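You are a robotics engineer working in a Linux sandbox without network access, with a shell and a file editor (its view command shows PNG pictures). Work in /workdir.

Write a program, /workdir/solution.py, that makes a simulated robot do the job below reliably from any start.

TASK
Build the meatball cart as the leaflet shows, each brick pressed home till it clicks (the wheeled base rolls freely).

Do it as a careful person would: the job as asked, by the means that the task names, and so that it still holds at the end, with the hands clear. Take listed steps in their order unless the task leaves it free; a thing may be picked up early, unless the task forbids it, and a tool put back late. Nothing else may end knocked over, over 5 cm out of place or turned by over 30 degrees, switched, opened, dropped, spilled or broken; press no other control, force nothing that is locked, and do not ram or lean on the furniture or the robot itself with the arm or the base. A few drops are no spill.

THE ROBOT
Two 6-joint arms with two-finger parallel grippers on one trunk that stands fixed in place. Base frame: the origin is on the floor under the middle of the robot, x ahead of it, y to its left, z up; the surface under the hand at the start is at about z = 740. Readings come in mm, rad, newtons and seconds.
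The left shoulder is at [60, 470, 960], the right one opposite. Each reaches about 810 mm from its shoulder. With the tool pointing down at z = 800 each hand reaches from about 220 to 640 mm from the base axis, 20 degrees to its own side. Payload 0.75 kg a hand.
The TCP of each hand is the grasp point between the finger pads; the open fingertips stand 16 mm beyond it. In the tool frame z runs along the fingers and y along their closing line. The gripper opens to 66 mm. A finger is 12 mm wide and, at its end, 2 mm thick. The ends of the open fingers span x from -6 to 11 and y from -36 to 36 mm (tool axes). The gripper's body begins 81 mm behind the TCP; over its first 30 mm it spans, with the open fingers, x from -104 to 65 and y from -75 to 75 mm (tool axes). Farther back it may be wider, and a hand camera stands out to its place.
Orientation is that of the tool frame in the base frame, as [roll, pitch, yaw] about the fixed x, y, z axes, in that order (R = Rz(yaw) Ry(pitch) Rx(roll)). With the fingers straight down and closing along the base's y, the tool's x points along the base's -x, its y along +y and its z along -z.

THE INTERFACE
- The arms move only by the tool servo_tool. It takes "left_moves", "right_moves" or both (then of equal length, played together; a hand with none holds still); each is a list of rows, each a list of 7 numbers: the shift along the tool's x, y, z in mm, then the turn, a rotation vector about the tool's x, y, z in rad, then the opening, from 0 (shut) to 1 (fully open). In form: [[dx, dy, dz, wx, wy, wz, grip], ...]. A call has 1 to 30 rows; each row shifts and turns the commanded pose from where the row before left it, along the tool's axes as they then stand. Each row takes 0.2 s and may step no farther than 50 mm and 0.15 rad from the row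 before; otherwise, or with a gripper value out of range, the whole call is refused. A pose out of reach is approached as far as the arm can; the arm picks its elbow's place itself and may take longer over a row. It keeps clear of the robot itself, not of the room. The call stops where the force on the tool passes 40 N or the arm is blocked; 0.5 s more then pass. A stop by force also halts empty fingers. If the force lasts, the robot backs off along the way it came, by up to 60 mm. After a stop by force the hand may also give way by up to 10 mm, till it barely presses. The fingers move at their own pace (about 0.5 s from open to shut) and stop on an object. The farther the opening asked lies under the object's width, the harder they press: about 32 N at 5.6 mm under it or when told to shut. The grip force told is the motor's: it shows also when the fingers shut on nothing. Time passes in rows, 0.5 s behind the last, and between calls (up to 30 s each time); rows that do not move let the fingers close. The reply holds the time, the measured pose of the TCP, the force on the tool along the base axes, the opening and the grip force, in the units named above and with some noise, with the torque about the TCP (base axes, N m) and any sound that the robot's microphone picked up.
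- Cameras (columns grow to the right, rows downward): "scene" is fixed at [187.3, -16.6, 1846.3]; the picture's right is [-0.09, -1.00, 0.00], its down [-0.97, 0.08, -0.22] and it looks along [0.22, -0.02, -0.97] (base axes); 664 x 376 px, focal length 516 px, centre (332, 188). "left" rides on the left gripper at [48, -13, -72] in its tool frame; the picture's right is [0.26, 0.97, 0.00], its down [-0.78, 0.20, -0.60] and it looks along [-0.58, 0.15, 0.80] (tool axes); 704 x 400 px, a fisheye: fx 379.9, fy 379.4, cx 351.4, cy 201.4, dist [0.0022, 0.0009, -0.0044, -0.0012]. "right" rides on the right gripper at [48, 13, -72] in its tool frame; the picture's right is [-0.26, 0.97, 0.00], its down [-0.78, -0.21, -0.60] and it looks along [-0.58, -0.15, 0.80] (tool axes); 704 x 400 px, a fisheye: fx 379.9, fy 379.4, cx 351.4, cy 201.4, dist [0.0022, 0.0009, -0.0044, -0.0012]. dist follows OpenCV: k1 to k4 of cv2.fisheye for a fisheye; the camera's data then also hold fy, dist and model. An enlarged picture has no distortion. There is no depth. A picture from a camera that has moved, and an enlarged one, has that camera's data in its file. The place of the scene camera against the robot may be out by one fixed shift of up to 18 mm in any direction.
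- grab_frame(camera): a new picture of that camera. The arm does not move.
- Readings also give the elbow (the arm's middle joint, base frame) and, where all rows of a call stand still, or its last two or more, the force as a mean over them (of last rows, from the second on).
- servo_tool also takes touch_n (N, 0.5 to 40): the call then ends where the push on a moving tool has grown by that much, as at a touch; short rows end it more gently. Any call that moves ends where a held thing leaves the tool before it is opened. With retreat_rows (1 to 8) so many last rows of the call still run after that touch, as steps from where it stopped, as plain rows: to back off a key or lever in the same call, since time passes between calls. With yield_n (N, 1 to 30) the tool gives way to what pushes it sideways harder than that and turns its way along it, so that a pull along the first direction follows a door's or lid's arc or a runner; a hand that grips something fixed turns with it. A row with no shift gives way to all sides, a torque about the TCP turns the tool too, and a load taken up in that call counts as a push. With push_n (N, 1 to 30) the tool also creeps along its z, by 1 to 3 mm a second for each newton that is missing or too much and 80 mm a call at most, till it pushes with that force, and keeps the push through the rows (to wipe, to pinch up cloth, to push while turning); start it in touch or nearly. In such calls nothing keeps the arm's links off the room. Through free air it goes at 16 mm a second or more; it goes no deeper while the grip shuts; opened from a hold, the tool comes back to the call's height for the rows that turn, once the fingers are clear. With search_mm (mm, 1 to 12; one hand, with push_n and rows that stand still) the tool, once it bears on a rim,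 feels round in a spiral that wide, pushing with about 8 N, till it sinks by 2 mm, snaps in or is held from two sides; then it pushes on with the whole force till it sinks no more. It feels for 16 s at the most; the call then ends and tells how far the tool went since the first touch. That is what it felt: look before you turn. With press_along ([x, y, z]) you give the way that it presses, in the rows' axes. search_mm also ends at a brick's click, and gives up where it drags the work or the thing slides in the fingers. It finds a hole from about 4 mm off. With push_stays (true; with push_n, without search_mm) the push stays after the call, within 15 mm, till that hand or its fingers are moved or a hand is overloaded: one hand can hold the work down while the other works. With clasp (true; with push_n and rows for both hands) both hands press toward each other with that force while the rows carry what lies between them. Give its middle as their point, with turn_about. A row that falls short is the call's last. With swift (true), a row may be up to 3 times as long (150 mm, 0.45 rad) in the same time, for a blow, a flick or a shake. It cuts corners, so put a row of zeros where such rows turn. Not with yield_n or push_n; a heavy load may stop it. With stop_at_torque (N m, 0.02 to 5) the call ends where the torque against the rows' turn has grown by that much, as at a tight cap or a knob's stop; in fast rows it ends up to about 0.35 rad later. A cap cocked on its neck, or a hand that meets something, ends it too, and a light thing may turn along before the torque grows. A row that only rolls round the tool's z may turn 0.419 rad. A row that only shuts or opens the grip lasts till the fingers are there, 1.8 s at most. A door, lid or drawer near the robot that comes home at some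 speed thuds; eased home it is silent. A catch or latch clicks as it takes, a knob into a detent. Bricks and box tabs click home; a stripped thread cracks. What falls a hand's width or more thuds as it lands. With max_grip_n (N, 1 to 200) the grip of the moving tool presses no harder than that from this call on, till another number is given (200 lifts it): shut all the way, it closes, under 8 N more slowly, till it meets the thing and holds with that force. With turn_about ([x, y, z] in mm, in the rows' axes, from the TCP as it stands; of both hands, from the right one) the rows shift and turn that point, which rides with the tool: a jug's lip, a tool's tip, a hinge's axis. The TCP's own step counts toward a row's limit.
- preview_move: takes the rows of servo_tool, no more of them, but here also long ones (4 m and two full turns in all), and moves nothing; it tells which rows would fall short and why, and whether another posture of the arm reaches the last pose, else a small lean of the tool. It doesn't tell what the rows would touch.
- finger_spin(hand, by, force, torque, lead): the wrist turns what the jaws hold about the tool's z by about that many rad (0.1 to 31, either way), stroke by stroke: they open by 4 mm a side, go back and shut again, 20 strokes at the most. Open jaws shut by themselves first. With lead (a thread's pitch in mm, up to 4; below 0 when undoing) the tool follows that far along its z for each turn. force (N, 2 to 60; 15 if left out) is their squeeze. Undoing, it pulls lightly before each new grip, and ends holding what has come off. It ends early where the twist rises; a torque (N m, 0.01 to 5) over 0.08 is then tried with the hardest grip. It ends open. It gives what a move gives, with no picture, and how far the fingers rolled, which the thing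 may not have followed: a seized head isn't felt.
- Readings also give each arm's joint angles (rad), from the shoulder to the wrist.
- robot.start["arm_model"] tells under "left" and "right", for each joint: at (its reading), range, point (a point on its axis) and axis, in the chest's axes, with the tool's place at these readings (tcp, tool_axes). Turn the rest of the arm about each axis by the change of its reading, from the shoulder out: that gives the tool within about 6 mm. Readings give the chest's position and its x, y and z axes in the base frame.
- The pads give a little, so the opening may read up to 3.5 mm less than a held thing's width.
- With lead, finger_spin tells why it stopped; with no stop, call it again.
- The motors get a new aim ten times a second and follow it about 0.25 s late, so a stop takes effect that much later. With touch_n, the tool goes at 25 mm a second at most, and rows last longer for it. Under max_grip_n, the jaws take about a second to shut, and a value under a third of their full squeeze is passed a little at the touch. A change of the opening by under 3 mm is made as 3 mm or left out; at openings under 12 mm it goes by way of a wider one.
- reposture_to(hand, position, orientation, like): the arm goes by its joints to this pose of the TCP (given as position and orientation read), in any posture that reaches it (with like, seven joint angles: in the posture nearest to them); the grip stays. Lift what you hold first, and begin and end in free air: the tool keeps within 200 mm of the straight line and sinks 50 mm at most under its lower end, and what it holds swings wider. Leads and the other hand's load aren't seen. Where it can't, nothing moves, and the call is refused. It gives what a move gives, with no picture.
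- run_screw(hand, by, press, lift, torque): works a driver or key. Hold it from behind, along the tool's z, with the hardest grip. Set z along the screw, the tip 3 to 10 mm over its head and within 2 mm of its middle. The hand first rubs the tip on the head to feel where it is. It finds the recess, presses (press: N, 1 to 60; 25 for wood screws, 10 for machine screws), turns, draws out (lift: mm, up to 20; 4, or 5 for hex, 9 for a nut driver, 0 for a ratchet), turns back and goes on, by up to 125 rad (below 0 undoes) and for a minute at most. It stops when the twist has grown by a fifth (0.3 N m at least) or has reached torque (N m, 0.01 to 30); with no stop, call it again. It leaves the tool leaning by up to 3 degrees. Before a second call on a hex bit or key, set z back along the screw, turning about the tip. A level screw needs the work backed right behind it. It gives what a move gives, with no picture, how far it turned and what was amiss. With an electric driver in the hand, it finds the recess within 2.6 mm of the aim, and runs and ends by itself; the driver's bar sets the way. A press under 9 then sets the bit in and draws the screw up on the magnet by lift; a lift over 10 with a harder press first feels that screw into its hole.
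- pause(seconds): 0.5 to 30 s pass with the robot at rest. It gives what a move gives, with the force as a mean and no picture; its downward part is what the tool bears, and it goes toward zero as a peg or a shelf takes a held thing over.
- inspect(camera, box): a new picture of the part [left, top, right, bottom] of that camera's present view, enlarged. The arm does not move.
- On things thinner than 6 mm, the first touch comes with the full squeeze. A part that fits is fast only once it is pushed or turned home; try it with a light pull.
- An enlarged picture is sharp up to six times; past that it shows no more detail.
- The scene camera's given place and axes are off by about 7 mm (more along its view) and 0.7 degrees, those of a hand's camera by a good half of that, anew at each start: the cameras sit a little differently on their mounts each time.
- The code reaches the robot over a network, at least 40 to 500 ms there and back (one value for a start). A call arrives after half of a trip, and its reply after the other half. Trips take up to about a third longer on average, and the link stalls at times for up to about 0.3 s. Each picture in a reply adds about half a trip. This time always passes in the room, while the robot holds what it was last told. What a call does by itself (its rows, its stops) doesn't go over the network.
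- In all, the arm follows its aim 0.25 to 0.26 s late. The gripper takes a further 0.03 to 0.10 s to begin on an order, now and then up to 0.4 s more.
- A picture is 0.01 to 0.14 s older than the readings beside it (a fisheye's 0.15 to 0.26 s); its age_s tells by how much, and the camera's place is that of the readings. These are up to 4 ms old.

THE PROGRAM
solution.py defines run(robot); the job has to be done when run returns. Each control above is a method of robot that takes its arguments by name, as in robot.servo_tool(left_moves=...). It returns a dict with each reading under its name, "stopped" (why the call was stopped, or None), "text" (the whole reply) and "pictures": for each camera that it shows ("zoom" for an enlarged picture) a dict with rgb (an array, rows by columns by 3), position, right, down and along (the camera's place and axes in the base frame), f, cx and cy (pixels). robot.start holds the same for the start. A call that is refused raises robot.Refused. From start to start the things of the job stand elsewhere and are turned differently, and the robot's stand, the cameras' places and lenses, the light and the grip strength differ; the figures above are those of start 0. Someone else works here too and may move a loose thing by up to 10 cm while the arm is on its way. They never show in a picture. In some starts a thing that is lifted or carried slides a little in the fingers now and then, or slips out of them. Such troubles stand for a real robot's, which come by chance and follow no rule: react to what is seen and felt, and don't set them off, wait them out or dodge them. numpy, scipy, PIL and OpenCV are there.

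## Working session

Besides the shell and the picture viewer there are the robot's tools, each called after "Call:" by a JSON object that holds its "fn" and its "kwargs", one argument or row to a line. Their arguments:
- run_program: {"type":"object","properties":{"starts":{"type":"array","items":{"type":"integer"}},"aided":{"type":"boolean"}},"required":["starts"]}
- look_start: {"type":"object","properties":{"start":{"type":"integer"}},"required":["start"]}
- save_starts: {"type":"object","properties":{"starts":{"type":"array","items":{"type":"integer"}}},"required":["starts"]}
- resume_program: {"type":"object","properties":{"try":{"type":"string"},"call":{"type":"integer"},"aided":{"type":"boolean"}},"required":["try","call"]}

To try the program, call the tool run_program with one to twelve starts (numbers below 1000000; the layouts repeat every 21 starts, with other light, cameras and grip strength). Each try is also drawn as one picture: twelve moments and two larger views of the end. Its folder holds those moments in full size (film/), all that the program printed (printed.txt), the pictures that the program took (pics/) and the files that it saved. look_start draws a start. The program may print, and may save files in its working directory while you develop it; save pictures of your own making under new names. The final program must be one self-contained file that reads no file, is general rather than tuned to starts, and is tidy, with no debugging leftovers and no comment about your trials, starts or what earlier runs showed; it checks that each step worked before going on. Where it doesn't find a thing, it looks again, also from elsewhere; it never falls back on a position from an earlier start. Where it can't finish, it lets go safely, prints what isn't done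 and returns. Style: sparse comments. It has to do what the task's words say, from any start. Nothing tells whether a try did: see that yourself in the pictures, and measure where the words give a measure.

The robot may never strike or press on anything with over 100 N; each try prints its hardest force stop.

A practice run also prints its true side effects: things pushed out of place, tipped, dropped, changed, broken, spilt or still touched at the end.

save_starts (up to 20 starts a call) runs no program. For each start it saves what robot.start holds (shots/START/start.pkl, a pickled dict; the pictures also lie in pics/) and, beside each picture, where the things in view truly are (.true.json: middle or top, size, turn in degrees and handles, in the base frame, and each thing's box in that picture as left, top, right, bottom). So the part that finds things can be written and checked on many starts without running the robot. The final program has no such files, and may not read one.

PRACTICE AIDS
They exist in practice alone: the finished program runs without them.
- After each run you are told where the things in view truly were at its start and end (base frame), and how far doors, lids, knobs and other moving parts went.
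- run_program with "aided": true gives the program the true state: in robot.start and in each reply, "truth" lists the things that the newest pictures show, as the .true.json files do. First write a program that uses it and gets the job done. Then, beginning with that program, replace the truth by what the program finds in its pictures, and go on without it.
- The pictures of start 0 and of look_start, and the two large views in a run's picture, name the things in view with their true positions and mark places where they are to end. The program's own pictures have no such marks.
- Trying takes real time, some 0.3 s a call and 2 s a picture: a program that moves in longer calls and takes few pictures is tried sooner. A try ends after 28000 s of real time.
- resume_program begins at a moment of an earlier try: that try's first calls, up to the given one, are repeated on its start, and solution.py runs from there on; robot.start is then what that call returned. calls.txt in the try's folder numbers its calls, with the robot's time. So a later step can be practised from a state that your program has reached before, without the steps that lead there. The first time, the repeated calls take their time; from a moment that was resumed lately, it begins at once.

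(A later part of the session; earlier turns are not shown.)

```bash
cd /workdir; cat src/5_arm.py src/6_hand.py
```

```text
# ---------------------------------------------------------------- the arms

OPEN = 66.0
TIPS = shift(4.5, 0, 14.5)
DOWN = rot(EY * np.pi)
REACH, STRETCH = 584.0, 600.0

# What the readings may be off by: the arm's stand, its joints, its tool, and what changes with the posture.
ERRORS = np.array([3, 3, 3, 0.004, 0.004, 0.001, 0.015, 0.015, 0.02, 0.05, 0.05, 0.05,
                   2, 2, 2, 0.008, 0.008, 0.008, 0.6, 0.6, 0.8, 0.002, 0.002, 0.002])


def finger_outline(opening, side, depth, across=2):
    """Points round a finger at some depth behind its tip, in the frame of the fingertips."""
    return [(x, side * (opening / 2 + y), -depth) for x in np.linspace(5 + 0.183 * depth, -5 - 0.371 * depth, across)
            for y in (0.102 * depth, 1.7 + 0.4625 * depth)]


def finger_shape(opening):
    shape = Shape()
    for side in (-1, 1):
        c = np.array(finger_outline(opening, side, 0) + finger_outline(opening, side, 76))
        shape.add_hull(c)
        for a, b, part in ((0, 2, 1), (0, 2, 1), (2, 6, 0.52), (1, 5, 0.28)):
            shape.add_line(c[a], c[a] + (c[b] - c[a]) * part)
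    return shape


@functools.cache
def hand_points(opening):
    """Points on the fingers and on the gripper's rail, camera and housing."""
    points = [p for side in (-1, 1) for depth in (*range(0, 20, 2), 21, 24, 28, 32, 37, 43, 52, 64, 76)
              for p in finger_outline(opening, side, depth, 4)]
    for x0, x1, y, z0, z1 in ((-35, 26, opening / 2 + 30, -66, -85), (-42, 26, 76, -96, -135),
                              (38, 62, 28, -82, -116), (-126, -42, 26, -110, -162)):
        grid = [np.linspace(a, b, int((b - a) / 20) + 2) for a, b in ((x0, x1), (-y, y))]
        points += [*itertools.product(*grid, [z0]), *box_corners(x0, x1, -y, y, z1, z1)[::2]]
    return np.array(points)


class Arm:
    """Kinematics in six angles: azimuth, shoulder, elbow, forearm roll, wrist pitch, tool roll."""

    def __init__(self, model, chest):
        shoulder, elbow, wrist = (np.array(model["point"][i]) for i in (1, 3, 5))
        self.shoulder = shoulder + chest
        self.lengths = [np.linalg.norm(b - a) for a, b in
                        ((shoulder, elbow), (elbow, wrist), (wrist, np.array(model["tcp"])))]
        self.correct(np.zeros(len(ERRORS)))

    def correct(self, errors):
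        self.errors = errors
        self.stand = shift(*self.shoulder) @ from_twist(errors[:6]) @ shift(*-self.shoulder)
        self.tool = TIPS @ from_twist(errors[12:18] + errors[18:])

    def chain(self, q):
        """The tool's pose, and each joint's axis and place."""
        R, p, axes, places = np.eye(3), self.shoulder, [], []
        for angle, axis, length in zip(q, (EZ, EY, EY, EZ, EY, EZ), (0, *self.lengths[:2], 0, self.lengths[2], 0)):
            axes.append(R @ axis)
            places.append(p)
            R = R @ rot(axis * angle)
            p = p + R[:, 2] * length
        return pose(R, p), np.array(axes), np.array(places)

    def wrist(self, T):
        return T[:3, 3] - self.lengths[2] * T[:3, 2] - self.shoulder

    def angles(self, T):
        w, (a, b, _) = self.wrist(T), self.lengths
        bend = np.arccos(np.clip((w @ w - a * a - b * b) / (2 * a * b), -1, 1))
        lean = np.arctan2(np.hypot(w[0], w[1]), w[2]) - np.arctan2(b * np.sin(bend), a + b * np.cos(bend))
        azimuth = np.arctan2(w[1], w[0])
        M = (rot(EZ * azimuth) @ rot(EY * (lean + bend))).T @ T[:3, :3]
        return np.array([azimuth, lean, bend, np.arctan2(M[1, 2], M[0, 2]),
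                         np.arccos(np.clip(M[2, 2], -1, 1)), np.arctan2(M[2, 1], -M[2, 0])])

    def tips(self, q):
        """Where the fingertips truly are at these readings."""
        return self.stand @ self.chain(q + self.errors[6:12])[0] @ self.tool

    def joints(self, X):
        return self.angles(inv(self.stand) @ X @ inv(self.tool)) - self.errors[6:12]

    def levers(self, q, point):
        """How a point that rides on the hand shifts and turns with each of the errors."""
        T, axes, places = self.chain(q + self.errors[6:12])
        tips = T @ self.tool

        def turns(about, through):
            return np.c_[np.cross(about, point - through), about]

        def free(R, origin):
            return np.vstack([np.c_[R.T, np.zeros((3, 3))], turns(R.T, origin)])

        tool = free(tips[:3, :3], tips[:3, 3])
        return np.vstack([free(np.eye(3), self.shoulder), turns(axes, places), tool, tool]).T

    def extent(self, X):
        return np.linalg.norm(self.wrist(inv(self.stand) @ X @ inv(self.tool)))

    def reaches(self, X, reach=REACH):
        if not 165 < self.extent(X) < reach:
            return False
        q = self.joints(X)
        return abs(q[0]) < 1.9 and q[1] < 1.36 and abs(q[3]) < 1.4 and 0.25 < q[4] < 2.1 and abs(q[5]) < 2.9

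    def polar(self, X):
        """Azimuth, radius and height of the fingertips, their tilt and their roll: for smooth travel."""
        d = X[:3, 3] - self.shoulder
        azimuth = np.arctan2(d[1], d[0])
        R = rot(-EZ * azimuth) @ X[:3, :3]
        tilt = unit(np.cross(-EZ, R[:, 2])) * np.arccos(np.clip(-R[2, 2], -1, 1))
        roll = self.joints(X)[5]
        roll += wrap(yaw_of((rot(tilt) @ DOWN).T @ R) - roll)
        return np.array([azimuth, np.hypot(d[0], d[1]), X[2, 3], tilt[0], tilt[1], roll])

    def from_polar(self, v):
        turn = rot(EZ * v[0])
        return pose(turn @ rot((v[3], v[4], 0)) @ DOWN @ rot(EZ * v[5]), self.shoulder * (1, 1, 0) + turn @ (v[1], 0, v[2]))


# ---------------------------------------------------------------- moving a hand

# How far the aim of each joint leads its reading at rest, and by how much friction widens that.
SAG = np.array([0, -16, -11.5, 0, 4, 0]) * 1e-3
FRICTION = np.array([2.7, 12, 8, 2.5, 5, 2.5]) * 1e-3
# How far the aims of shoulder and elbow have to lead for each N mm of load.
GIVE = np.array([0, 1 / 230, 1 / 200, 0, 0, 0]) * 1e-3
JOINTS, PITCHING = np.arange(6), np.array([0, 1, 1, 0, 1, 0])


class Trouble(Exception):
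    """Something went otherwise than planned; the step is taken up again."""


def rows_needed(A, B, step, turn):
    gap = gap_between(A, B)
    return max(np.linalg.norm(gap[:3]) / step, np.linalg.norm(gap[3:]) / turn)


def eased(curve, step):
    """Poses along a curve that start and end gently, at most step mm apart."""
    probes = [curve(t) for t in np.linspace(0, 1, 7)]
    n = int(np.ceil(6 * max(rows_needed(A, B, step, 0.13) for A, B in zip(probes, probes[1:])))) + 2
    pace = np.minimum(np.minimum(np.arange(n) + 1.5, np.arange(n)[::-1] + 0.6), 2.4)
    return [curve(t) for t in np.cumsum(pace) / pace.sum()]


class Hand:
    def __init__(self, robot, side):
        self.robot, self.side, self.reply = robot, side, robot.start
        self.outward = 1 if side == "left" else -1
        self.arm = Arm(robot.start["arm_model"][side], np.array(robot.start["chest position"]))
        self.leads = np.array([SAG - FRICTION, SAG + FRICTION])
        self.aim, self.grip, self.adrift = self.q, self.opening, True
        self.goal, self.trim = self.q, SAG  # the joint angles last gone for, and the lead that their aim had
        self.mounts = []
        self.fingers = None  # the fingertips in the camera's frame
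        self.load, self.hold = None, None  # the kind of part held, and its pose in the fingertips' frame
        self.gripped, self.width, self.clicks = None, 0.0, 0

    @property
    def read(self):
        turn = Rotation.from_euler("xyz", self.reply[self.side + "_orientation"])
        return pose(turn.as_matrix(), self.reply[self.side + "_position"])

    @property
    def q(self):
        return self.arm.angles(self.read)

    @property
    def tips(self):
        return self.arm.tips(self.q)

    @property
    def opening(self):
        return self.reply[self.side + "_opening"]

    @property
    def force(self):
        return np.array(self.reply[self.side + "_contact_force"])

    def ask(self, call, **arguments):
        reply = getattr(self.robot, call)(**arguments)
        self.clicks += "click" in str(reply.get("heard"))
        return reply

    def play(self, aims):
        """Sends the hand through joint aims, one row each where the rows allow it."""
        rows, here = [], self.arm.chain(self.aim)[0]
        for aim in aims:
            n = int(rows_needed(here, self.arm.chain(aim)[0], 48, 0.143)) + 1
            for q in np.linspace(self.aim, aim, n + (n > 1) + 1)[1:]:
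                there = self.arm.chain(q)[0]
                rows.append([*twist(inv(here) @ there).tolist(), float(np.clip(self.grip / OPEN, 0, 1))])
                here = there
            self.aim = aim
        for first in range(0, len(rows), 30):
            self.reply = self.ask("servo_tool", **{self.side + "_moves": rows[first:first + 30]})
            trace("step", self.side, self.aim, self.q, self.tips, self.force, self.opening)  # dbg
            if self.reply["stopped"]:
                self.aim, self.adrift = self.q, True
                raise Trouble(self.reply["stopped"])

    def anchor(self):
        """Makes the commanded pose known again; needs free air."""
        T = self.arm.chain(self.q + SAG)[0]
        self.reply = self.ask(
            "reposture_to", hand=self.side, position=T[:3, 3].tolist(), like=list(self.reply[self.side + "_joint angles"]),
            orientation=Rotation.from_matrix(T[:3, :3]).as_euler("xyz").tolist())
        self.aim, self.adrift = self.arm.angles(T), False

    def follow(self, path, still=0):
        """Takes the fingertips through poses, each joint's aim leading it by what its friction takes."""
        qs = np.array([self.q] + [self.arm.joints(X) for X in path])
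        lead, aims, run = (self.aim - qs[0]).clip(*self.leads), [], np.zeros(6)
        for q, change in zip(qs[1:], np.diff(qs, axis=0)):
            run = np.where(run * change < 0, 0, run) + change
            lead = np.where(np.abs(run) > 0.002, self.leads[(run > 0).astype(int), JOINTS], lead)
            aims.append(q + lead)
        self.goal, self.trim = qs[-1], lead
        self.play(aims + aims[-1:] * still)
        trace("lead", self.side, self.q, run, lead, self.aim - self.q, gap_between(self.tips, path[-1]), still)  # dbg
        learned = (np.abs(run) > 0.02) * 0.4 * (self.aim - self.q - lead).clip(-0.008, 0.008)
        self.leads[(run > 0).astype(int), JOINTS] += learned * (not self.adrift)
        self.leads = np.sort(self.leads, axis=0)

    def glide(self, X, step=12.0, still=0):
        start = self.tips
        self.follow(eased(lambda t: between(start, X, t), step), still)

    def sink(self, X, rise=0.0):
        """Comes down on a pose in one sweep, with the lead learned so far; may first rise to start afresh."""
        start, self.goal, aims = self.goal, self.arm.joints(X), []
        if rise:
            start = self.arm.joints(shift(z=rise) @ X)
            band = np.diff(self.leads, axis=0)[0] * np.sign(start - self.goal) * PITCHING
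            aims = [start + self.trim + band] * 3 + [start + self.trim]
        rows = int(np.linalg.norm((self.arm.tips(start) - X)[:3, 3]) / 3.5) + 1
        self.play([*aims, *np.linspace(start, self.goal, rows + 1)[1:] + self.trim, self.goal + self.trim])

    def retrim(self, gain, X):
        self.trim = self.trim + gain * (self.arm.joints(X) - self.q)

    def settle(self, X, near, at=np.eye(4), hops=6):
        """Hops onto a pose in free air until a frame on the hand is near it, axis by axis (mm)."""
        for n in range(hops):
            self.sink(X, 10)
            self.retrim(max(0.8 - 0.3 * n, 0.3), X)
            miss = inv(X @ at) @ self.tips @ at
            if (np.abs(miss[:3, 3]) < np.array(near) * (1 + n / hops)).all() and abs(yaw_of(miss)) < 0.008:
                break
        trace("settled", n, miss[:3, 3])  # dbg
        return n

    def bear(self, force, floor):
        """Pushes down harder and harder, till something clicks, the force is reached or the fingertips are too low."""
        clicks = self.clicks
        for _ in range(12):
            spare = min(force - self.force[2], 37 - np.linalg.norm(self.force))
            if self.clicks > clicks or spare < 1 or self.tips[2, 3] < floor:
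                break
            levers = self.arm.levers(self.q, self.tips[:3, 3])[2, 6:12]
            self.play([self.aim - levers * GIVE * min(spare, 6) * part for part in (0.5, 1)])

        self.grip = opening
        self.play([self.aim])

    def picture(self):
        pic = Picture(self.ask("inspect", camera=self.side, box=[150, 0, 550, 400])["pictures"]["zoom"])
        self.mounts.append(twist(inv(self.read) @ pic.T))
        pic.q = self.arm.angles(pic.T @ inv(from_twist(np.median(self.mounts, 0))))
        pic.opening = self.opening
        pic.call = trace("call")  # dbg
        return pic

    def inspect(self):
        """A picture, from which the hold on the load is brought up to date."""
        pic = self.picture()
        if self.load and not (self.holding and self.refit(pic)):
            raise Trouble(f"the {self.load.name} is not seen in the fingers")
        return pic

    def find_fingers(self, pics):
        """Learns from the fingers' outline how the camera sits on the hand."""
        shape, grid = finger_shape(pics[0].opening), np.arange(-13.5, 13.6, 1.5)
        shape.planes = []
        told = inv(from_twist(np.median(self.mounts, 0))) @ TIPS
        poses, doubt = told @ pose_grid(list(itertools.product(grid, repeat=3)), [EZ * 0]), spread(9, 9, 9, *[0.01] * 3)
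        best = max((search(pic, shape, told, poses, (), doubt, 4) for pic in pics[:3]), key=lambda fit: fit.support)
        fits = [refine(pic, shape, best.T, (), told, doubt) for pic in pics]
        fits = sorted(fits, key=lambda fit: -fit.support)[:4]
        self.fingers = told @ from_twist(np.mean([twist(inv(told) @ fit.T) for fit in fits], 0))
        note("fingers", self.side, [round(f.support, 2) for f in fits], twist(inv(told) @ self.fingers)[:3], np.std([f.T[:3, 3] for f in fits], 0))  # dbg

    def relax(self):
        self.play([self.q + self.leads.mean(0)])

    def close_on(self, kind, W, grasp):
        """Shuts the fingers on a part at pose W; the pads centre and square it."""
        off = twist(inv(W @ grasp.pose) @ self.tips) * (1, 0, 1, 0, 1, kind.form == "round")
        self.set_grip(0.0)
        self.width = grasp.width
        if not self.holding:
            raise Trouble(f"the fingers shut to {self.opening} mm on the {kind.name}")
        self.load = kind
        self.hold = self.gripped = inv(grasp.pose @ from_twist(off))

    @property
    def holding(self):
        return self.grip == 0 and -4.5 < self.opening - self.width < 1.5

    def refit(self, pic):
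        """Measures how the load sits between the fingers, where it may have slid. Tells if it was seen."""
        shape, blockers = self.load.shape, [(finger_shape(pic.opening), self.fingers)]
        axes, spin = both_axes(self.hold[:3, :3]), 0.06 if self.load.form == "round" or self.load is BASE else 0.015
        T = self.fingers @ self.gripped
        fit = refine(pic, shape, T, blockers, T, axes.T @ spread(1.0, 0.5, 0.5, 0.015, 0.015, spin) @ axes)
        slides = [(x, 0, z) for x in np.arange(-9, 9.1, 1.5) for z in np.arange(-6, 12.1, 1.5)]
        poses = self.fingers @ pose_grid(slides, np.outer(np.arange(-6, 7) * 0.06, EY)) @ self.gripped
        slid = search(pic, shape, T, poses, blockers, axes.T @ spread(3, 0.5, 3, 0.015, 0.1, spin) @ axes, 3)
        note("  held", round(fit.support, 2), round(fit.count), twist(inv(self.fingers) @ fit.T @ inv(self.gripped)) * DEG, "| slid", round(slid.support, 2), twist(inv(self.fingers) @ slid.T @ inv(self.gripped)) * DEG if slid.support > fit.support + 0.04 else "")  # dbg
        if slid.support > max(0.5, fit.support + 0.1):
            fit, self.gripped = slid, inv(self.fingers) @ slid.T
        trace("held", pic.call, self.load.name, fit.T, fit.support)  # dbg
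        if fit.support > 0.35:
            self.hold = inv(self.fingers) @ fit.T
        return fit.support > 0.35

    def blockers(self, pic):
        held = [(self.load.shape, self.fingers @ self.hold)] if self.load else []
        return [(finger_shape(pic.opening), self.fingers)] + held

    def outline(self, opening=None):
        """Points on the hand and its load, in the fingertips' frame."""
        points = hand_points(round(self.opening if opening is None else opening, 1))
        return np.vstack([points, apply(self.hold, self.load.sole)]) if self.load else points
```

```bash
cd /workdir; cat src/9_job.py
```

```text
# ---------------------------------------------------------------- the job

def lookouts(radius, tilt, azimuths):
    return [(azimuth, radius, 1050, 0, tilt, 0) for azimuth in azimuths]


# For the left arm; the right one's are mirrored.
PARK = (0.3, 333, 1050, 0, 0.44, 0)
SURVEY = lookouts(333, 0.44, (0.3, -0.12, -0.54, -0.92, -1.25)) + lookouts(450, 0.3, (-0.85, -0.5, -0.1))
SECOND_LOOKS = lookouts(280, 0.5, (0.1, -0.33, -0.73, -1.1)) + lookouts(430, 0.35, (-1.05, -0.68, -0.3, 0.15))


class Seat:
    """A held part's place on the cart, with the neighbours that it has to slide down."""

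    def __init__(self, hand, cart, place):
        self.hand, self.cart, self.place, self.kind = hand, cart, place, hand.load
        blocks = np.array([block for block in cart.kind.blocks if block[6] > place[2, 3] + STUD_H + 1]).reshape(-1, 7)
        foot = apply(place, self.kind.shape.points[self.kind.shape.kinds == FOOT])
        self.gate, self.aside = STUD_H, np.zeros(3)
        for way in (EX, -EX, EY, -EY):
            met = block_gaps(foot - 2 * way, blocks).min(0) < 0
            if met.any():
                self.gate = max(self.gate, blocks[met, 6].max() - place[2, 3])
                self.aside += 1.8 * way
        self.top = self.gate if self.gate < 10 else STUD_H
        self.slot = self.gate > 10 and not self.aside.any()

    def over(self, height, aside=0):
        """The fingertips' pose that holds the part so high over its place."""
        return self.cart.pose @ shift(*self.aside * aside + EZ * height) @ self.place @ inv(self.hand.hold)

    def offset(self):
        """The part's shift and turn from its place, in the cart's axes."""
        return gap_between(self.place, inv(self.cart.pose) @ self.hand.tips @ self.hand.hold)

    def measure(self, pic, height):
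        """The part's offset as one picture shows it, sought at about that height over its place."""
        held, grid = self.hand.fingers @ self.hand.hold, np.arange(-4.5, 4.6, 1.5)
        T = held @ inv(shift(z=height) @ self.place)
        poses = T @ pose_grid(list(itertools.product(grid, grid, (-1.5, 0, 1.5))), [EZ * 0])
        fit = search(pic, self.cart.kind.shape, T, poses, self.hand.blockers(pic), spread(3, 3, 2, 0.015, 0.015, 0.03))
        note("  seen", gap_between(self.place, inv(fit.T) @ held) * DEG, round(fit.support, 2), round(fit.count))  # dbg
        return gap_between(self.place, inv(fit.T) @ held) if fit.support > 0.45 else np.full(6, np.inf)

    def roll_along(self):
        """A cart that the part bears on has followed the hand."""
        self.cart.pose = self.cart.pose @ shift(self.offset()[0])


class Job:
    def __init__(self, robot):
        self.hands = [Hand(robot, side) for side in ("left", "right")]
        self.scene = Scene(self.hands)
        self.planner = Planner(self.scene)
        self.cart_kind = BASE

    def lookout(self, hand, place):
        return hand.arm.from_polar(np.array(place) * (hand.outward, 1, 1, 1, 1, 1))

    def travel(self, hand, goal, still=0):
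        """Goes to a pose over whatever is in between; the other hand makes room first."""
        way = self.scene.route(hand, goal, 14)
        path = [X for v, w in zip(way, way[1:]) if np.abs((v - w) * (300, 1, 1, 100, 100, 100)).max() > 0.5
                for X in eased(lambda t: hand.arm.from_polar(v + (w - v) * t), 35 if hand.load else 45)] or [goal]
        other = self.hands[hand is self.hands[0]]
        if min(apart(X, other.tips) for X in path) < 340 and apart(other.tips, self.lookout(other, PARK)) > 30:
            self.park(other)
        hand.follow(path, still)

    def park(self, hand):
        way = self.scene.route(hand, self.lookout(hand, PARK), 14)
        hand.follow([X for v, w in zip(way, way[1:]) if np.abs(v - w).max() > 0.01
                     for X in eased(lambda t: hand.arm.from_polar(v + (w - v) * t), 45)])

    def survey(self):
        shots = []
        for hand in self.hands:
            hand.grip = OPEN
            hand.anchor()
            self.park(hand)
        for hand in self.hands:
            pics = []
            for place in SURVEY:
                self.travel(hand, self.lookout(hand, place), still=2)
                pics.append(hand.picture())
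            hand.find_fingers(pics)
            shots += [(hand, pic) for pic in pics]
        trace("shots", shots)  # dbg
        self.scene.learn(shots)

    def look(self, hand, focus=None, pic=None):
        fits = self.scene.study(hand, pic or hand.inspect(), focus)
        note("  look", focus.kind.name if focus else "", (round(fits[focus].support, 2), round(fits[focus].count)) if focus in fits else "not seen" if focus else "")  # dbg
        return focus in fits

    def vantage(self, hand, point, distance, roll=0.0):
        """A pose from which the hand's camera sees a point, or None."""
        camera, azimuth = inv(hand.fingers), np.arctan2(*(point - hand.arm.shoulder)[1::-1])
        for tilt in (0.35, 0.15, 0.55, -0.05, -0.25):
            R = rot(EZ * azimuth) @ rot(EY * tilt) @ DOWN @ rot(EZ * roll)
            X = pose(R, point - R @ apply(camera, (0, -0.1 * distance, distance)))
            if hand.arm.reaches(X) and self.scene.clearance(apply(X, hand.outline()), self.scene.blocks()) > 20:
                return X

    def glance(self, point, focus=None, distance=240.0, roll=0.0):
        """Looks at a point on the table with the nearer hand."""
        for hand in sorted(self.hands, key=lambda hand: np.linalg.norm(point - hand.arm.shoulder)):
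            X = self.vantage(hand, point, distance, roll)
            if X is not None:
                self.travel(hand, X, still=2)
                return self.look(hand, focus)
        return False

    def locate(self, kind):
        """The parts of a kind. Without any, looks round where one was last, then over the whole table."""
        scene = self.scene
        if kind in scene.last_seen and not scene.of_kind(kind):
            middle = level(scene.last_seen[kind])[:3, 3]
            for point in [middle, *(middle + 110 * circle(5))]:
                if not scene.of_kind(kind):
                    self.glance(point)
        for place, hand in itertools.product(SECOND_LOOKS + SURVEY, self.hands):
            if not scene.of_kind(kind):
                self.travel(hand, self.lookout(hand, place), still=2)
                self.look(hand)
        if not scene.of_kind(kind):
            raise Trouble(f"the {kind.name} is nowhere to be seen")
        return scene.of_kind(kind)

    def confirm(self, part):
        """Looks from other sides for a part that did not show, and forgets it if it still does not."""
        for roll in (0.0, 1.2, -1.2):
            if part not in self.scene.parts or self.glance(part.pose[:3, 3], part, roll=roll):
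                return
        if part in self.scene.parts:
            self.scene.remove(part)

    def pick(self, move):
        hand, part, grasp, planned = move.hand, move.part, move.grasp, move.part.pose
        note("pick", part.kind.name, hand.side, part.pose[:2, 3].round(), "cost", round(move.cost), "tilt", grasp.tilt, "off", grasp.offset, "z", grasp.pose[2, 3].round(1), "open", move.opening)  # dbg
        hand.grip = move.opening
        self.travel(hand, shift(z=max(55 - grasp.pose[2, 3], 24)) @ planned @ grasp.pose, still=2)
        if not self.look(hand, part):
            self.confirm(part)
            raise Trouble(f"the {part.kind.name} was not where it had been")
        if apart(planned, part.pose) > 15 or self.planner.take(hand, part, grasp).cost >= NO_WAY:
            raise Trouble(f"the {part.kind.name} needs another grip")
        self.straddle(hand, part, grasp)
        hand.close_on(part.kind, part.pose, grasp)
        self.scene.remove(part)
        note("  shut", hand.opening, hand.reply[hand.side + "_grip_force"])  # dbg
        hand.glide(shift(z=20) @ hand.tips, still=1)
        self.look(hand)

    def straddle(self, hand, part, grasp):
        """Lowers the open fingers round a part."""
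        gap, above = (hand.grip - grasp.width) / 2, max(part.kind.height + STUD_H + 3 - grasp.pose[2, 3], 5)
        grounded = grasp.pose[2, 3] < 1 + 5 * abs(grasp.tilt)
        upright = pose(grasp.pose[:3, :3].T @ flat(0, 0, 0, yaw_of(grasp.pose @ pose(DOWN)))[:3, :3])

        def goal(height, across=0.0):
            return shift(z=height - grounded) @ part.pose @ grasp.pose @ shift(0, across)

        for across in (0, 0, 0.8, -0.8, 1.6, -1.6):
            if gap < 4 or hand.tips[2, 3] < goal(above)[2, 3]:
                hand.glide(goal(above), still=1)
                if not self.look(hand, part):
                    break
                hand.settle(goal(above, across), (1.5, 0.25 + 0.2 * gap, 1.5), upright)
                hand.sink(goal(0, across))
            else:
                hand.glide(goal(0), 8, still=1)
            for n in range(5):
                x, y, z = (inv(goal(0, across) @ upright) @ hand.tips @ upright)[:3, 3]
                note("  at", np.array([x, y, z]), hand.force.round())  # dbg
                if z > 3.5 and (hand.force[2] > 7 or n or gap < 4):
                    break
                if abs(x) < 1.5 + n / 2 and abs(y) < 2.5 and -1 - n / 4 - grounded < z < 1.8 + n / 4:
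                    return
                hand.retrim(0.7, shift(z=z * (hand.force[2] > 8)) @ goal(0, across))
                hand.sink(goal(0, across), 8)
        raise Trouble(f"the fingers do not get round the {part.kind.name}")

    def release(self, hand, gap, rise):
        hand.relax()
        hand.set_grip(min(hand.width + 2 * gap, OPEN))
        hand.load = None
        hand.glide(shift(z=rise) @ hand.tips, 8, still=1)

    def put_down(self, hand, W):
        kind = hand.load
        note("put", kind.name, W[:2, 3].round())  # dbg
        self.travel(hand, shift(z=25) @ W @ inv(hand.hold), still=2)
        self.look(hand)
        if self.scene.clearance(apply(W, kind.sole), self.scene.blocks()) < 5:
            raise Trouble("the place for the " + kind.name + " is taken")
        hand.glide(shift(z=-2) @ W @ inv(hand.hold), 8)
        part = self.scene.add(kind, hand.tips @ hand.hold)
        note("  down", gap_between(hand.tips @ hand.hold, W) * DEG, hand.force)  # dbg
        self.release(hand, 3.5, max(55 + TABLE - hand.tips[2, 3], 24))
        self.look(hand, part)

    def watch(self, seat, pic=None):
        if not self.look(seat.hand, seat.cart, pic):
            raise Trouble("the cart is not where it was")

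    def thread(self, seat):
        """Lowers a part past the tall neighbours that stand close to its place."""
        hand = seat.hand
        for _ in range(10):
            n = hand.settle(seat.over(seat.gate + 3, 1), (0.5, 0.6, 1.4), hand.hold)
            hand.sink(seat.over(seat.gate - 5, 1))
            self.scene.loosen(seat.cart, 2)
            self.watch(seat)
            note("  thread", n, seat.offset() * DEG, hand.force.round())  # dbg
            if seat.offset()[2] < seat.gate - 2.5 and np.linalg.norm(seat.offset()[3:5]) < 0.035:
                return
            hand.glide(seat.over(seat.gate + 5, 1), 8, still=1)
            self.watch(seat)
        raise Trouble(f"the {hand.load.name} does not pass its neighbours")

    def land(self, seat):
        """Sets a part on its studs and presses. Tells whether it has gone onto them; if not, it is lifted again."""
        hand, kind, clicks = seat.hand, seat.kind, seat.hand.clicks
        n = hand.settle(seat.over(seat.top + 2.8), (0.6, 0.6, 1.3), hand.hold, 2 if seat.slot else 6)
        hand.sink(seat.over(0.5))
        first = seat.offset(), hand.force  # dbg
        hand.bear(min(8 + 2.6 * kind.nx * kind.ny, 29 if kind.height > PLATE else 22), seat.over(-2)[2, 3])
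        note("  land", n, first[0][:3], first[1][2], "->", seat.offset()[:3], hand.force[2], "CLICK" * (hand.clicks - clicks))  # dbg
        seat.roll_along()
        if hand.clicks > clicks:
            return True
        offset = seat.measure(hand.inspect(), 3.5)
        if np.hypot(*offset[:2]) < 0.45 and offset[2] < 4 or hand.clicks > clicks:
            return True
        hand.relax()
        hand.glide(seat.over(seat.top + 5), 8, still=1)
        pic = hand.inspect()
        if seat.measure(pic, 3.5)[2] < STUD_H + 0.8 < seat.offset()[2] - 2:  # the cart has come up with it
            hand.glide(seat.over(0.5), 5, still=1)
            return True
        self.scene.loosen(seat.cart, 3)
        self.watch(seat, pic)
        return False

    def thumb(self, seat):
        """Presses a part home with the shut fingertips. Tells whether it clicked."""
        hand, kind, clicks = seat.hand, seat.kind, seat.hand.clicks
        facing = inv(seat.cart.pose @ seat.place) @ hand.tips
        spot = seat.place @ flat(-16 * (kind is SLOPE), 0, kind.height, yaw_of(facing @ pose(DOWN))) @ pose(DOWN)
        hand.grip = 0.0
        for _ in range(3):
            hand.glide(shift(z=STUD_H + 12) @ seat.cart.pose @ spot, 8, still=3)
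            hand.settle(shift(z=STUD_H + 7) @ seat.cart.pose @ spot, (1.2, 1.2, 2))
            hand.sink(seat.cart.pose @ spot)
            hand.bear(38, (seat.cart.pose @ spot)[2, 3] - 4)
            note("  thumb", gap_between(seat.cart.pose @ spot, hand.tips)[:3], hand.force, "CLICK" * (hand.clicks - clicks))  # dbg
            hand.relax()
            hand.glide(shift(z=25) @ hand.tips, 8, still=1)
            self.scene.loosen(seat.cart, 3)
            self.look(hand, seat.cart)
            if hand.clicks > clicks:
                return True
        return False

    def mount(self, hand, cart, place):
        seat = Seat(hand, cart, place)
        note("mount", seat.kind.name, "gate", round(seat.gate, 1), seat.aside, "roll", hand.arm.joints(seat.over(0))[5].round(2))  # dbg
        checkpoint(self, locals())  # dbg
        self.travel(hand, seat.over(cart.kind.height + STUD_H + 14 - place[2, 3]), still=2)
        self.watch(seat)
        hand.glide(seat.over(seat.gate + 4, 1), 8, still=1)
        self.watch(seat)
        clicks = hand.clicks
        for _ in range(16):
            X = seat.over(0)
            if not hand.arm.reaches(X) or self.planner.room(hand, X, hand.width + 2, self.scene.blocks()) < 0.3:
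                raise Trouble(f"the {seat.kind.name} cannot be pressed on as it is held")
            if seat.offset()[2] > seat.gate - 2 > seat.top:
                self.thread(seat)
            if self.land(seat):
                break
        else:
            raise Trouble(f"the {seat.kind.name} does not find its studs")
        if hand.clicks == clicks:
            hand.bear(36, seat.over(-1.5)[2, 3])
            note("  hard", seat.offset()[:3], hand.force[2], "CLICK" * (hand.clicks - clicks))  # dbg
            seat.roll_along()
        self.cart_kind = cart.kind = cart.kind.joined(seat.kind, place)
        self.scene.stock = [cart.kind] + self.scene.stock[1:]
        self.scene.stock.remove(seat.kind)
        self.scene.loosen(cart, 3)
        self.release(hand, 2, 30)
        self.look(hand, cart)
        if hand.clicks == clicks and not self.thumb(seat):
            print(f"The {seat.kind.name} is on, but did not click.")

    def shift_part(self, move):
        if not move:
            raise Trouble("no way to take a part")
        self.pick(move)
        self.put_down(move.hand, move.goal)

    def set_up(self):
        planner, base = self.planner, self.locate(BASE)[0]
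        move = planner.choose_site(base)
        if move:
            parts, inside = planner.in_the_way(move.goal[None, :3, 3])
            if inside.max(initial=0) > 0:
                return self.shift_part(planner.transfer(parts[inside.argmax()]))
        self.shift_part(move)
        return True

    def add(self, kind, place):
        planner, parts, cart = self.planner, self.locate(kind), self.locate(self.cart_kind)[0]
        seatings = planner.seatings(planner.builder, cart, kind, place)
        move = best(planner.direct(planner.builder, part, seatings) for part in parts)
        if move:
            self.pick(move)
            self.mount(move.hand, cart, move.goal)
            return True
        least = seatings[0][0].cost + seatings[0][1]
        self.shift_part(best(planner.transfer(part, lambda W: min(25.0, planner.direct(planner.builder, part, seatings, W).cost - least))
                             for part in parts))

    def stow(self, hand):
        """Sets a held part down on the nearest free spot."""
        part = Part(hand.load, level(hand.tips @ hand.hold))
        move = self.planner.transfer(part, takes=[Move(0.0, hand, part, Grasp(inv(hand.hold), hand.width), None)])
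        if not move:
            raise SystemExit("nowhere to stow")
        self.put_down(hand, move.goal)

    def recover(self):
        for hand in self.hands:
            if hand.load and not hand.holding:
                self.scene.last_seen[hand.load], hand.load = hand.tips, None
            if hand.grip == 0 and not hand.load:
                hand.set_grip(min(hand.opening + 8, OPEN))
            if hand.adrift or hand.tips[2, 3] < TABLE + 50:
                hand.glide(shift(z=45) @ hand.tips)
            if hand.adrift:
                hand.anchor()
            if hand.load:
                self.stow(hand)

    def persist(self, action, *args):
        for _ in range(8):
            try:
                if action(*args):
                    return
            except Trouble as trouble:
                note("TROUBLE", trouble)  # dbg
                self.recover()
        raise SystemExit("gave up")
```

```bash
cd /workdir; cat src/7_scene.py
```

```text
# ---------------------------------------------------------------- what is where

CELL, CORNER, CELLS = 5.0, np.array([0.0, -1000.0]), (240, 400)
LEAFLET_WIDTH, LEAFLET_HEIGHT, LEAFLET_LEAN = 420.0, 275.0, 0.38


def cells_of(points):
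    index = ((np.asarray(points)[..., :2] - CORNER) // CELL).astype(int).clip(0, np.array(CELLS) - 1)
    return index[..., 0], index[..., 1]


def nearest_turn(W, like, period):
    """W, turned by its part's symmetry so that it is most like another pose."""
    turn = yaw_of(inv(W) @ like)
    return W @ flat(0, 0, 0, turn - wrap(turn, period))


def level(W):
    return flat(W[0, 3], W[1, 3], TABLE, yaw_of(W))


class Part:
    def __init__(self, kind, W):
        self.kind, self.pose, self.votes = kind, W, {}

    @property
    def blocks(self):
        return placed_blocks(self.kind.blocks, self.pose)


class Scene:
    """The table, the leaflet and the loose parts. One Kalman filter holds the parts' poses and both arms' errors."""

    def __init__(self, hands):
        self.hands, self.parts = hands, []
        self.stock = list(STOCK)  # what ought to stand on the table
        self.last_seen = {}
        self.cover = spread(*ERRORS, *ERRORS)
        self.postures = [np.zeros(6) for _ in hands]
        self.inset = None  # how far each cell lies inside the table's edge
        self.leaflet, self.leaflet_half = None, 0.0

    def slot(self, owner):
        if isinstance(owner, Hand):
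            return self.hands.index(owner) * len(ERRORS) + np.arange(len(ERRORS))
        return 2 * len(ERRORS) + 3 * self.parts.index(owner) + np.arange(3)

    def add(self, kind, W):
        self.parts.append(Part(kind, level(W)))
        self.cover = block_diag(self.cover, spread(40, 40, 0.5))
        return self.parts[-1]

    def remove(self, part):
        self.cover = np.delete(np.delete(self.cover, self.slot(part), 0), self.slot(part), 1)
        self.parts.remove(part)
        self.last_seen[part.kind] = part.pose

    def loosen(self, part, mm):
        self.cover[self.slot(part), self.slot(part)] += np.square([mm, mm, mm / 40])

    def of_kind(self, kind):
        return [part for part in self.parts if part.kind is kind]

    def missing(self):
        return [kind for kind in dict.fromkeys(self.stock) if len(self.of_kind(kind)) < self.stock.count(kind)]

    def sensitivity(self, hand, q, point, part=None):
        H = np.zeros((6, len(self.cover)))
        H[:, self.slot(hand)] = hand.arm.levers(q, point)
        if part:
            H[[0, 1, 5], self.slot(part)] = -1
        return H

    def doubt(self, hand, q, part):
        """How far off a part may appear, in mm."""
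        H = self.sensitivity(hand, q, part.pose[:3, 3], part)[:2]
        return np.sqrt(np.trace(H @ self.cover @ H.T))

    def absorb(self, hand, pic, part, fit):
        """Corrects the filter by one sighting."""
        camera = hand.arm.tips(pic.q) @ inv(hand.fingers)
        seen = camera @ fit.T
        miss = gap_between(nearest_turn(seen, part.pose, part.kind.period), part.pose)
        miss[5] *= part.kind.nx > 1
        ray = np.r_[seen[:3, 3] - camera[:3, 3], 0, 0, 0]
        by_size = 0.3 * np.linalg.norm(ray) / (pic.f * np.hypot(*part.kind.half))
        noise = (3 * both_axes(seen[:3, :3]) @ fit.cover @ both_axes(seen[:3, :3]).T
                 + np.outer(ray, ray) * by_size ** 2 + spread(0.15, 0.15, 0.2, 0.004, 0.004, 0.002))
        H = self.sensitivity(hand, pic.q, seen[:3, 3], part)

        def surprise():
            return miss @ np.linalg.solve(H @ self.cover @ H.T + noise, miss)

        if surprise() > 25:
            self.loosen(part, 1 + np.hypot(*miss[:2]) + 40 * abs(miss[5]))
        trace("absorb", pic.call, hand.side, part.kind.name, fit.support, fit.quality, miss, surprise(), np.linalg.norm(ray))  # dbg
        gain = np.linalg.solve(H @ self.cover @ H.T + noise * max(1, surprise() / 6), H @ self.cover).T
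        change = gain @ miss
        self.cover -= gain @ H @ self.cover
        self.cover = (self.cover + self.cover.T) / 2
        for each in self.hands:
            each.arm.correct(each.arm.errors + change[self.slot(each)])
        for each in self.parts:
            x, y, turn = change[self.slot(each)]
            each.pose = pose(rot(EZ * turn) @ each.pose[:3, :3], each.pose[:3, 3] + (x, y, 0))

    def view(self, hand, pic):
        """The picture from where the filter puts its camera, with what lies off the table masked."""
        n, wobble = self.hands.index(hand), self.slot(hand)[18:]
        keep = np.exp(-np.linalg.norm(pic.q - self.postures[n]) / 0.5)
        self.postures[n] = pic.q
        self.cover[wobble] *= keep
        self.cover[:, wobble] *= keep
        self.cover[wobble, wobble] += (1 - keep ** 2) * ERRORS[18:] ** 2
        hand.arm.correct(np.r_[hand.arm.errors[:18], hand.arm.errors[18:] * keep])
        camera = hand.arm.tips(pic.q) @ inv(hand.fingers)
        H = self.sensitivity(hand, pic.q, camera[:3, 3])[2:5]
        sigma = np.sqrt(np.diag(H @ self.cover @ H.T)) / (camera[2, 3] - TABLE, 1, 1)
        view = View(pic, camera, min(0.045, 0.005 + 1.5 * sigma.max()), hand.blockers(pic))
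        if self.inset is not None:
            ground = view.ground()
            view.mask_out((self.inset[cells_of(ground)] <= 0) | (self.leaflet_gaps(ground) < -3))
        return view

    def list_parts(self, hand, pic):
        """Adds to the candidates what one picture of the survey shows."""
        view = self.view(hand, pic)
        for fit in sorted(view.detect(KINDS), key=lambda fit: (STOCK.count(fit.kind), -fit.count)):
            if view.slack > 0.025 and (fit.kind.ny == 1 or fit.quality < 0.7):
                continue
            W = hand.arm.tips(pic.q) @ inv(hand.fingers) @ fit.T
            gaps = [apart(W, part.pose) / (12 + min(40, 3 * self.doubt(hand, pic.q, part)) * (part.kind is fit.kind))
                    for part in self.parts]
            part = self.parts[np.argmin(gaps)] if min(gaps, default=1) < 1 else self.add(fit.kind, W)
            for kind, vote in fit.votes.items():
                part.votes[kind] = part.votes.get(kind, 0) + vote
            if part.kind is not fit.kind and max(part.votes, key=part.votes.get) is fit.kind:
                part.kind, part.pose = fit.kind, level(W)
                self.loosen(part, 10)
            if part.kind is fit.kind:
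                self.absorb(hand, pic, part, fit)
        return view

    def take_stock(self):
        """Keeps the candidates that best make up the leaflet's parts."""
        votes = np.array([[part.votes.get(kind, 0) for kind in STOCK] for part in self.parts]).reshape(-1, len(STOCK))
        chosen = {self.parts[a]: STOCK[b] for a, b in zip(*linear_sum_assignment(-votes)) if votes[a, b] > 0.35}
        for part in list(self.parts):
            note("  ", part.kind.name, part.pose[:2, 3].round(), round(np.degrees(yaw_of(part.pose))), {k.name[:9]: round(float(v), 1) for k, v in part.votes.items()}, "" if chosen.get(part) is part.kind else "-> " + (chosen[part].name if part in chosen else "dropped")) if chosen.get(part) is not part.kind else 0  # dbg
            if part not in chosen:
                self.remove(part)
            elif part.kind is not chosen[part]:
                part.kind = chosen[part]
                self.loosen(part, 6)

    def chart(self, views):
        """Finds the table's top and the foot of the leaflet."""
        wood, rim = np.zeros(CELLS, bool), np.zeros(CELLS, bool)
        for view in views:
            ground = view.ground()
            near = np.linalg.norm(ground - view.camera[:3, 3], axis=-1) < 800
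            wood[cells_of(ground[swell(view.wood, -2) & near])] = True
            for blob in blobs(swell(swell(view.colour["white"], 2), -2)):
                if blob.sum() > 1800:
                    rim[cells_of(ground[blob & near & swell(view.wood, 5)])] = True
        top = max(blobs(swell(swell(wood, -2), 2)), key=np.sum)
        hull = cv2.convexHull(np.argwhere(top)[:, ::-1].astype(np.int32))
        top = cv2.fillConvexPoly(np.zeros(CELLS, np.uint8), hull, 1)
        self.inset = cv2.distanceTransform(swell(top, 1).astype(np.uint8), cv2.DIST_L2, 5) * CELL
        points = (np.argwhere(rim) + 0.5) * CELL + CORNER
        points = points[points[:, 0] > 420]
        while len(points) > 20:
            lines = [(np.sum(np.abs(depths - d) < 4), yaw, d) for yaw in np.arange(-0.4, 0.41, 0.01)
                     for depths in [points @ (np.cos(yaw), np.sin(yaw))]
                     for d in [np.argmax(np.bincount((depths / 4).astype(int).clip(0))) * 4 + 2]]
            count, yaw, d = max(lines)
            if count < 20:
                break
            local = apply(inv(flat(0, 0, 0, yaw) @ shift(d)), np.c_[points, np.zeros(len(points))])
            low, high = np.percentile(local[np.abs(local[:, 0]) < 4, 1], (1, 99))
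            self.leaflet = flat(0, 0, 0, yaw) @ shift(d - 3, (low + high) / 2, TABLE)
            self.leaflet_half = LEAFLET_WIDTH / 2 + abs(LEAFLET_WIDTH - high + low) / 2 + 5
            points = points[local[:, 0] < -25]

    def learn(self, shots):
        """Calibrates the arms on the survey's pictures, then reads the pictures again."""
        for hand, pic in shots:
            self.list_parts(hand, pic)
            pic.gradients.clear()
        self.chart(self.view(hand, pic) for hand, pic in shots)
        for part in list(self.parts):
            self.remove(part)
        self.cover *= 2
        for hand, pic in shots:
            self.list_parts(hand, pic)
            pic.gradients.clear()
        self.take_stock()

    def study(self, hand, pic, focus=None):
        """Brings the parts in a picture up to date. Returns their fits."""
        view, fits = self.view(hand, pic), {}
        if focus in self.parts:
            self.loosen(focus, 1.0)
        for part in sorted(self.parts, key=lambda part: part is not focus):
            shown = view.cover(part.kind, part.pose) & ~view.covered & ~view.taken
            if shown.sum() < 60:
                continue
            span = 1.5 * np.clip(round(1 + 1.3 * self.doubt(hand, pic.q, part)), 2, 5)
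            turns = np.array([-1.5, 0, 1.5]) / np.hypot(*part.kind.half)
            fit = view.fit(part.kind, part.pose, span, turns, view.taken, 2)
            if part is focus and part.kind.form == "base" and fit.support < 0.75:
                rolled = [view.fit(part.kind, part.pose @ shift(x), 7.5, turns, view.taken) for x in (-PITCH, PITCH)]
                fit = max(fit, *rolled, key=lambda each: each.support * each.match + 0.1 * (each is fit))
            trace("track", pic.call, part.kind, fit.T, fit.support, fit.quality, fit.count, fit.share, part is focus, view.blockers)  # dbg
            note("  weak", round(fit.support, 2), round(fit.match, 2), round(fit.count)) if part is focus and (fit.support * fit.match < 0.5 or fit.count < 35) else 0  # dbg
            if fit.quality > 0.5 or (fit.support * fit.match > 0.42 and fit.count > 25 and part is focus):
                fits[part] = fit
                view.taken |= swell(fit.mask, 2)
            elif share(view.wood, shown) > 0.7 and shown.sum() > 0.4 * fit.mask.sum() and fit.share > 0.3:
                note("gone:", part.kind.name, part.pose[:2, 3].round(), pic.call)  # dbg
                self.remove(part)
            else:
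                view.taken |= shown & (fit.share < 0.4)
        for fit in view.detect(list(dict.fromkeys(self.stock))):
            others = sorted((part for part in self.of_kind(fit.kind) if part not in fits), key=lambda p: apart(p.pose, fit.pose))
            there = [part for part in self.parts if apart(part.pose, fit.pose) < 12]
            if others and others[0] in there:
                part = others[0]
            elif fit.quality < 0.68 or any(part in fits or part.kind in fit.votes for part in there):
                continue
            elif fit.kind in self.missing():
                part = self.add(fit.kind, fit.pose)
            elif others and apart(others[0].pose, fit.pose) < 130:
                part = others[0]
            else:
                continue
            note("found:", part.kind.name, part.pose[:2, 3].round(), "->", fit.pose[:2, 3].round(), round(fit.quality, 2), pic.call)  # dbg
            trace("track", pic.call, part.kind, fit.T, fit.support, fit.quality, fit.count, fit.share, part is focus, view.blockers)  # dbg
            self.loosen(part, apart(part.pose, fit.pose) + 5)
            part.pose = nearest_turn(level(fit.pose), part.pose, part.kind.period)
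            fits[part] = fit
        for part, fit in fits.items():
            self.absorb(hand, pic, part, fit)
        return fits

    def leaflet_gaps(self, points):
        if self.leaflet is None:
            return np.full(np.shape(points)[:-1], 1000.0)
        x, y, z = np.moveaxis(apply(inv(self.leaflet), points), -1, 0)
        face = z * np.sin(LEAFLET_LEAN) - x * np.cos(LEAFLET_LEAN)
        return np.maximum.reduce([face, np.abs(y) - self.leaflet_half, z - LEAFLET_HEIGHT])

    def blocks(self, without=None):
        return np.vstack([np.zeros((0, 7))] + [part.blocks for part in self.parts if part is not without])

    def clearance(self, points, blocks):
        """The least distance of some points from the blocks and the leaflet, up to 25 mm."""
        gap = min(25.0, self.leaflet_gaps(points).min() - 3)
        points = points[points[:, 2] < blocks[:, 6].max(initial=0) + 25]
        if len(points):
            size = np.hypot(blocks[:, 3:4], blocks[:, 4:5]) + 25
            near = ((blocks[:, :2] + size > points[:, :2].min(0)) & (blocks[:, :2] - size < points[:, :2].max(0))).all(1)
            gap = block_gaps(points, blocks[near & (blocks[:, 6] + 25 > points[:, 2].min())]).min(initial=gap)
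        return gap

    def route(self, hand, goal, margin):
        """Waypoints, in the arm's polar terms, of the lowest clear way to a pose."""
        arm, outline, blocks = hand.arm, hand.outline(), self.blocks()
        a, b = arm.polar(hand.tips), arm.polar(goal)

        def clear(v, w):
            count = 2 + int(np.abs((v - w) * (max(v[1], w[1]), 1, 1, 130, 130, 130)).max() / 12)
            for X in map(arm.from_polar, np.linspace(v, w, count)):
                points = apply(X, outline)
                if (min(self.clearance(points, blocks), points[:, 2].min() - TABLE) < margin
                        or not 150 < arm.extent(X) < STRETCH):
                    return False
            return True

        for radius, height in itertools.product((1000, 450, 330), np.arange(min(a[2], b[2]), 1080, 10)):
            ends = [np.r_[v[:2], max(v[2], height), v[3:]] for v in (a, b)]
            way = [ends[0], *(np.r_[v[0], min(v[1], radius), v[2:]] for v in ends), ends[1]]
            if all(clear(v, w) for v, w in zip(way, way[1:])):
                return [a, *way, b]
        raise Trouble("no clear way for the " + hand.side + " hand")
```

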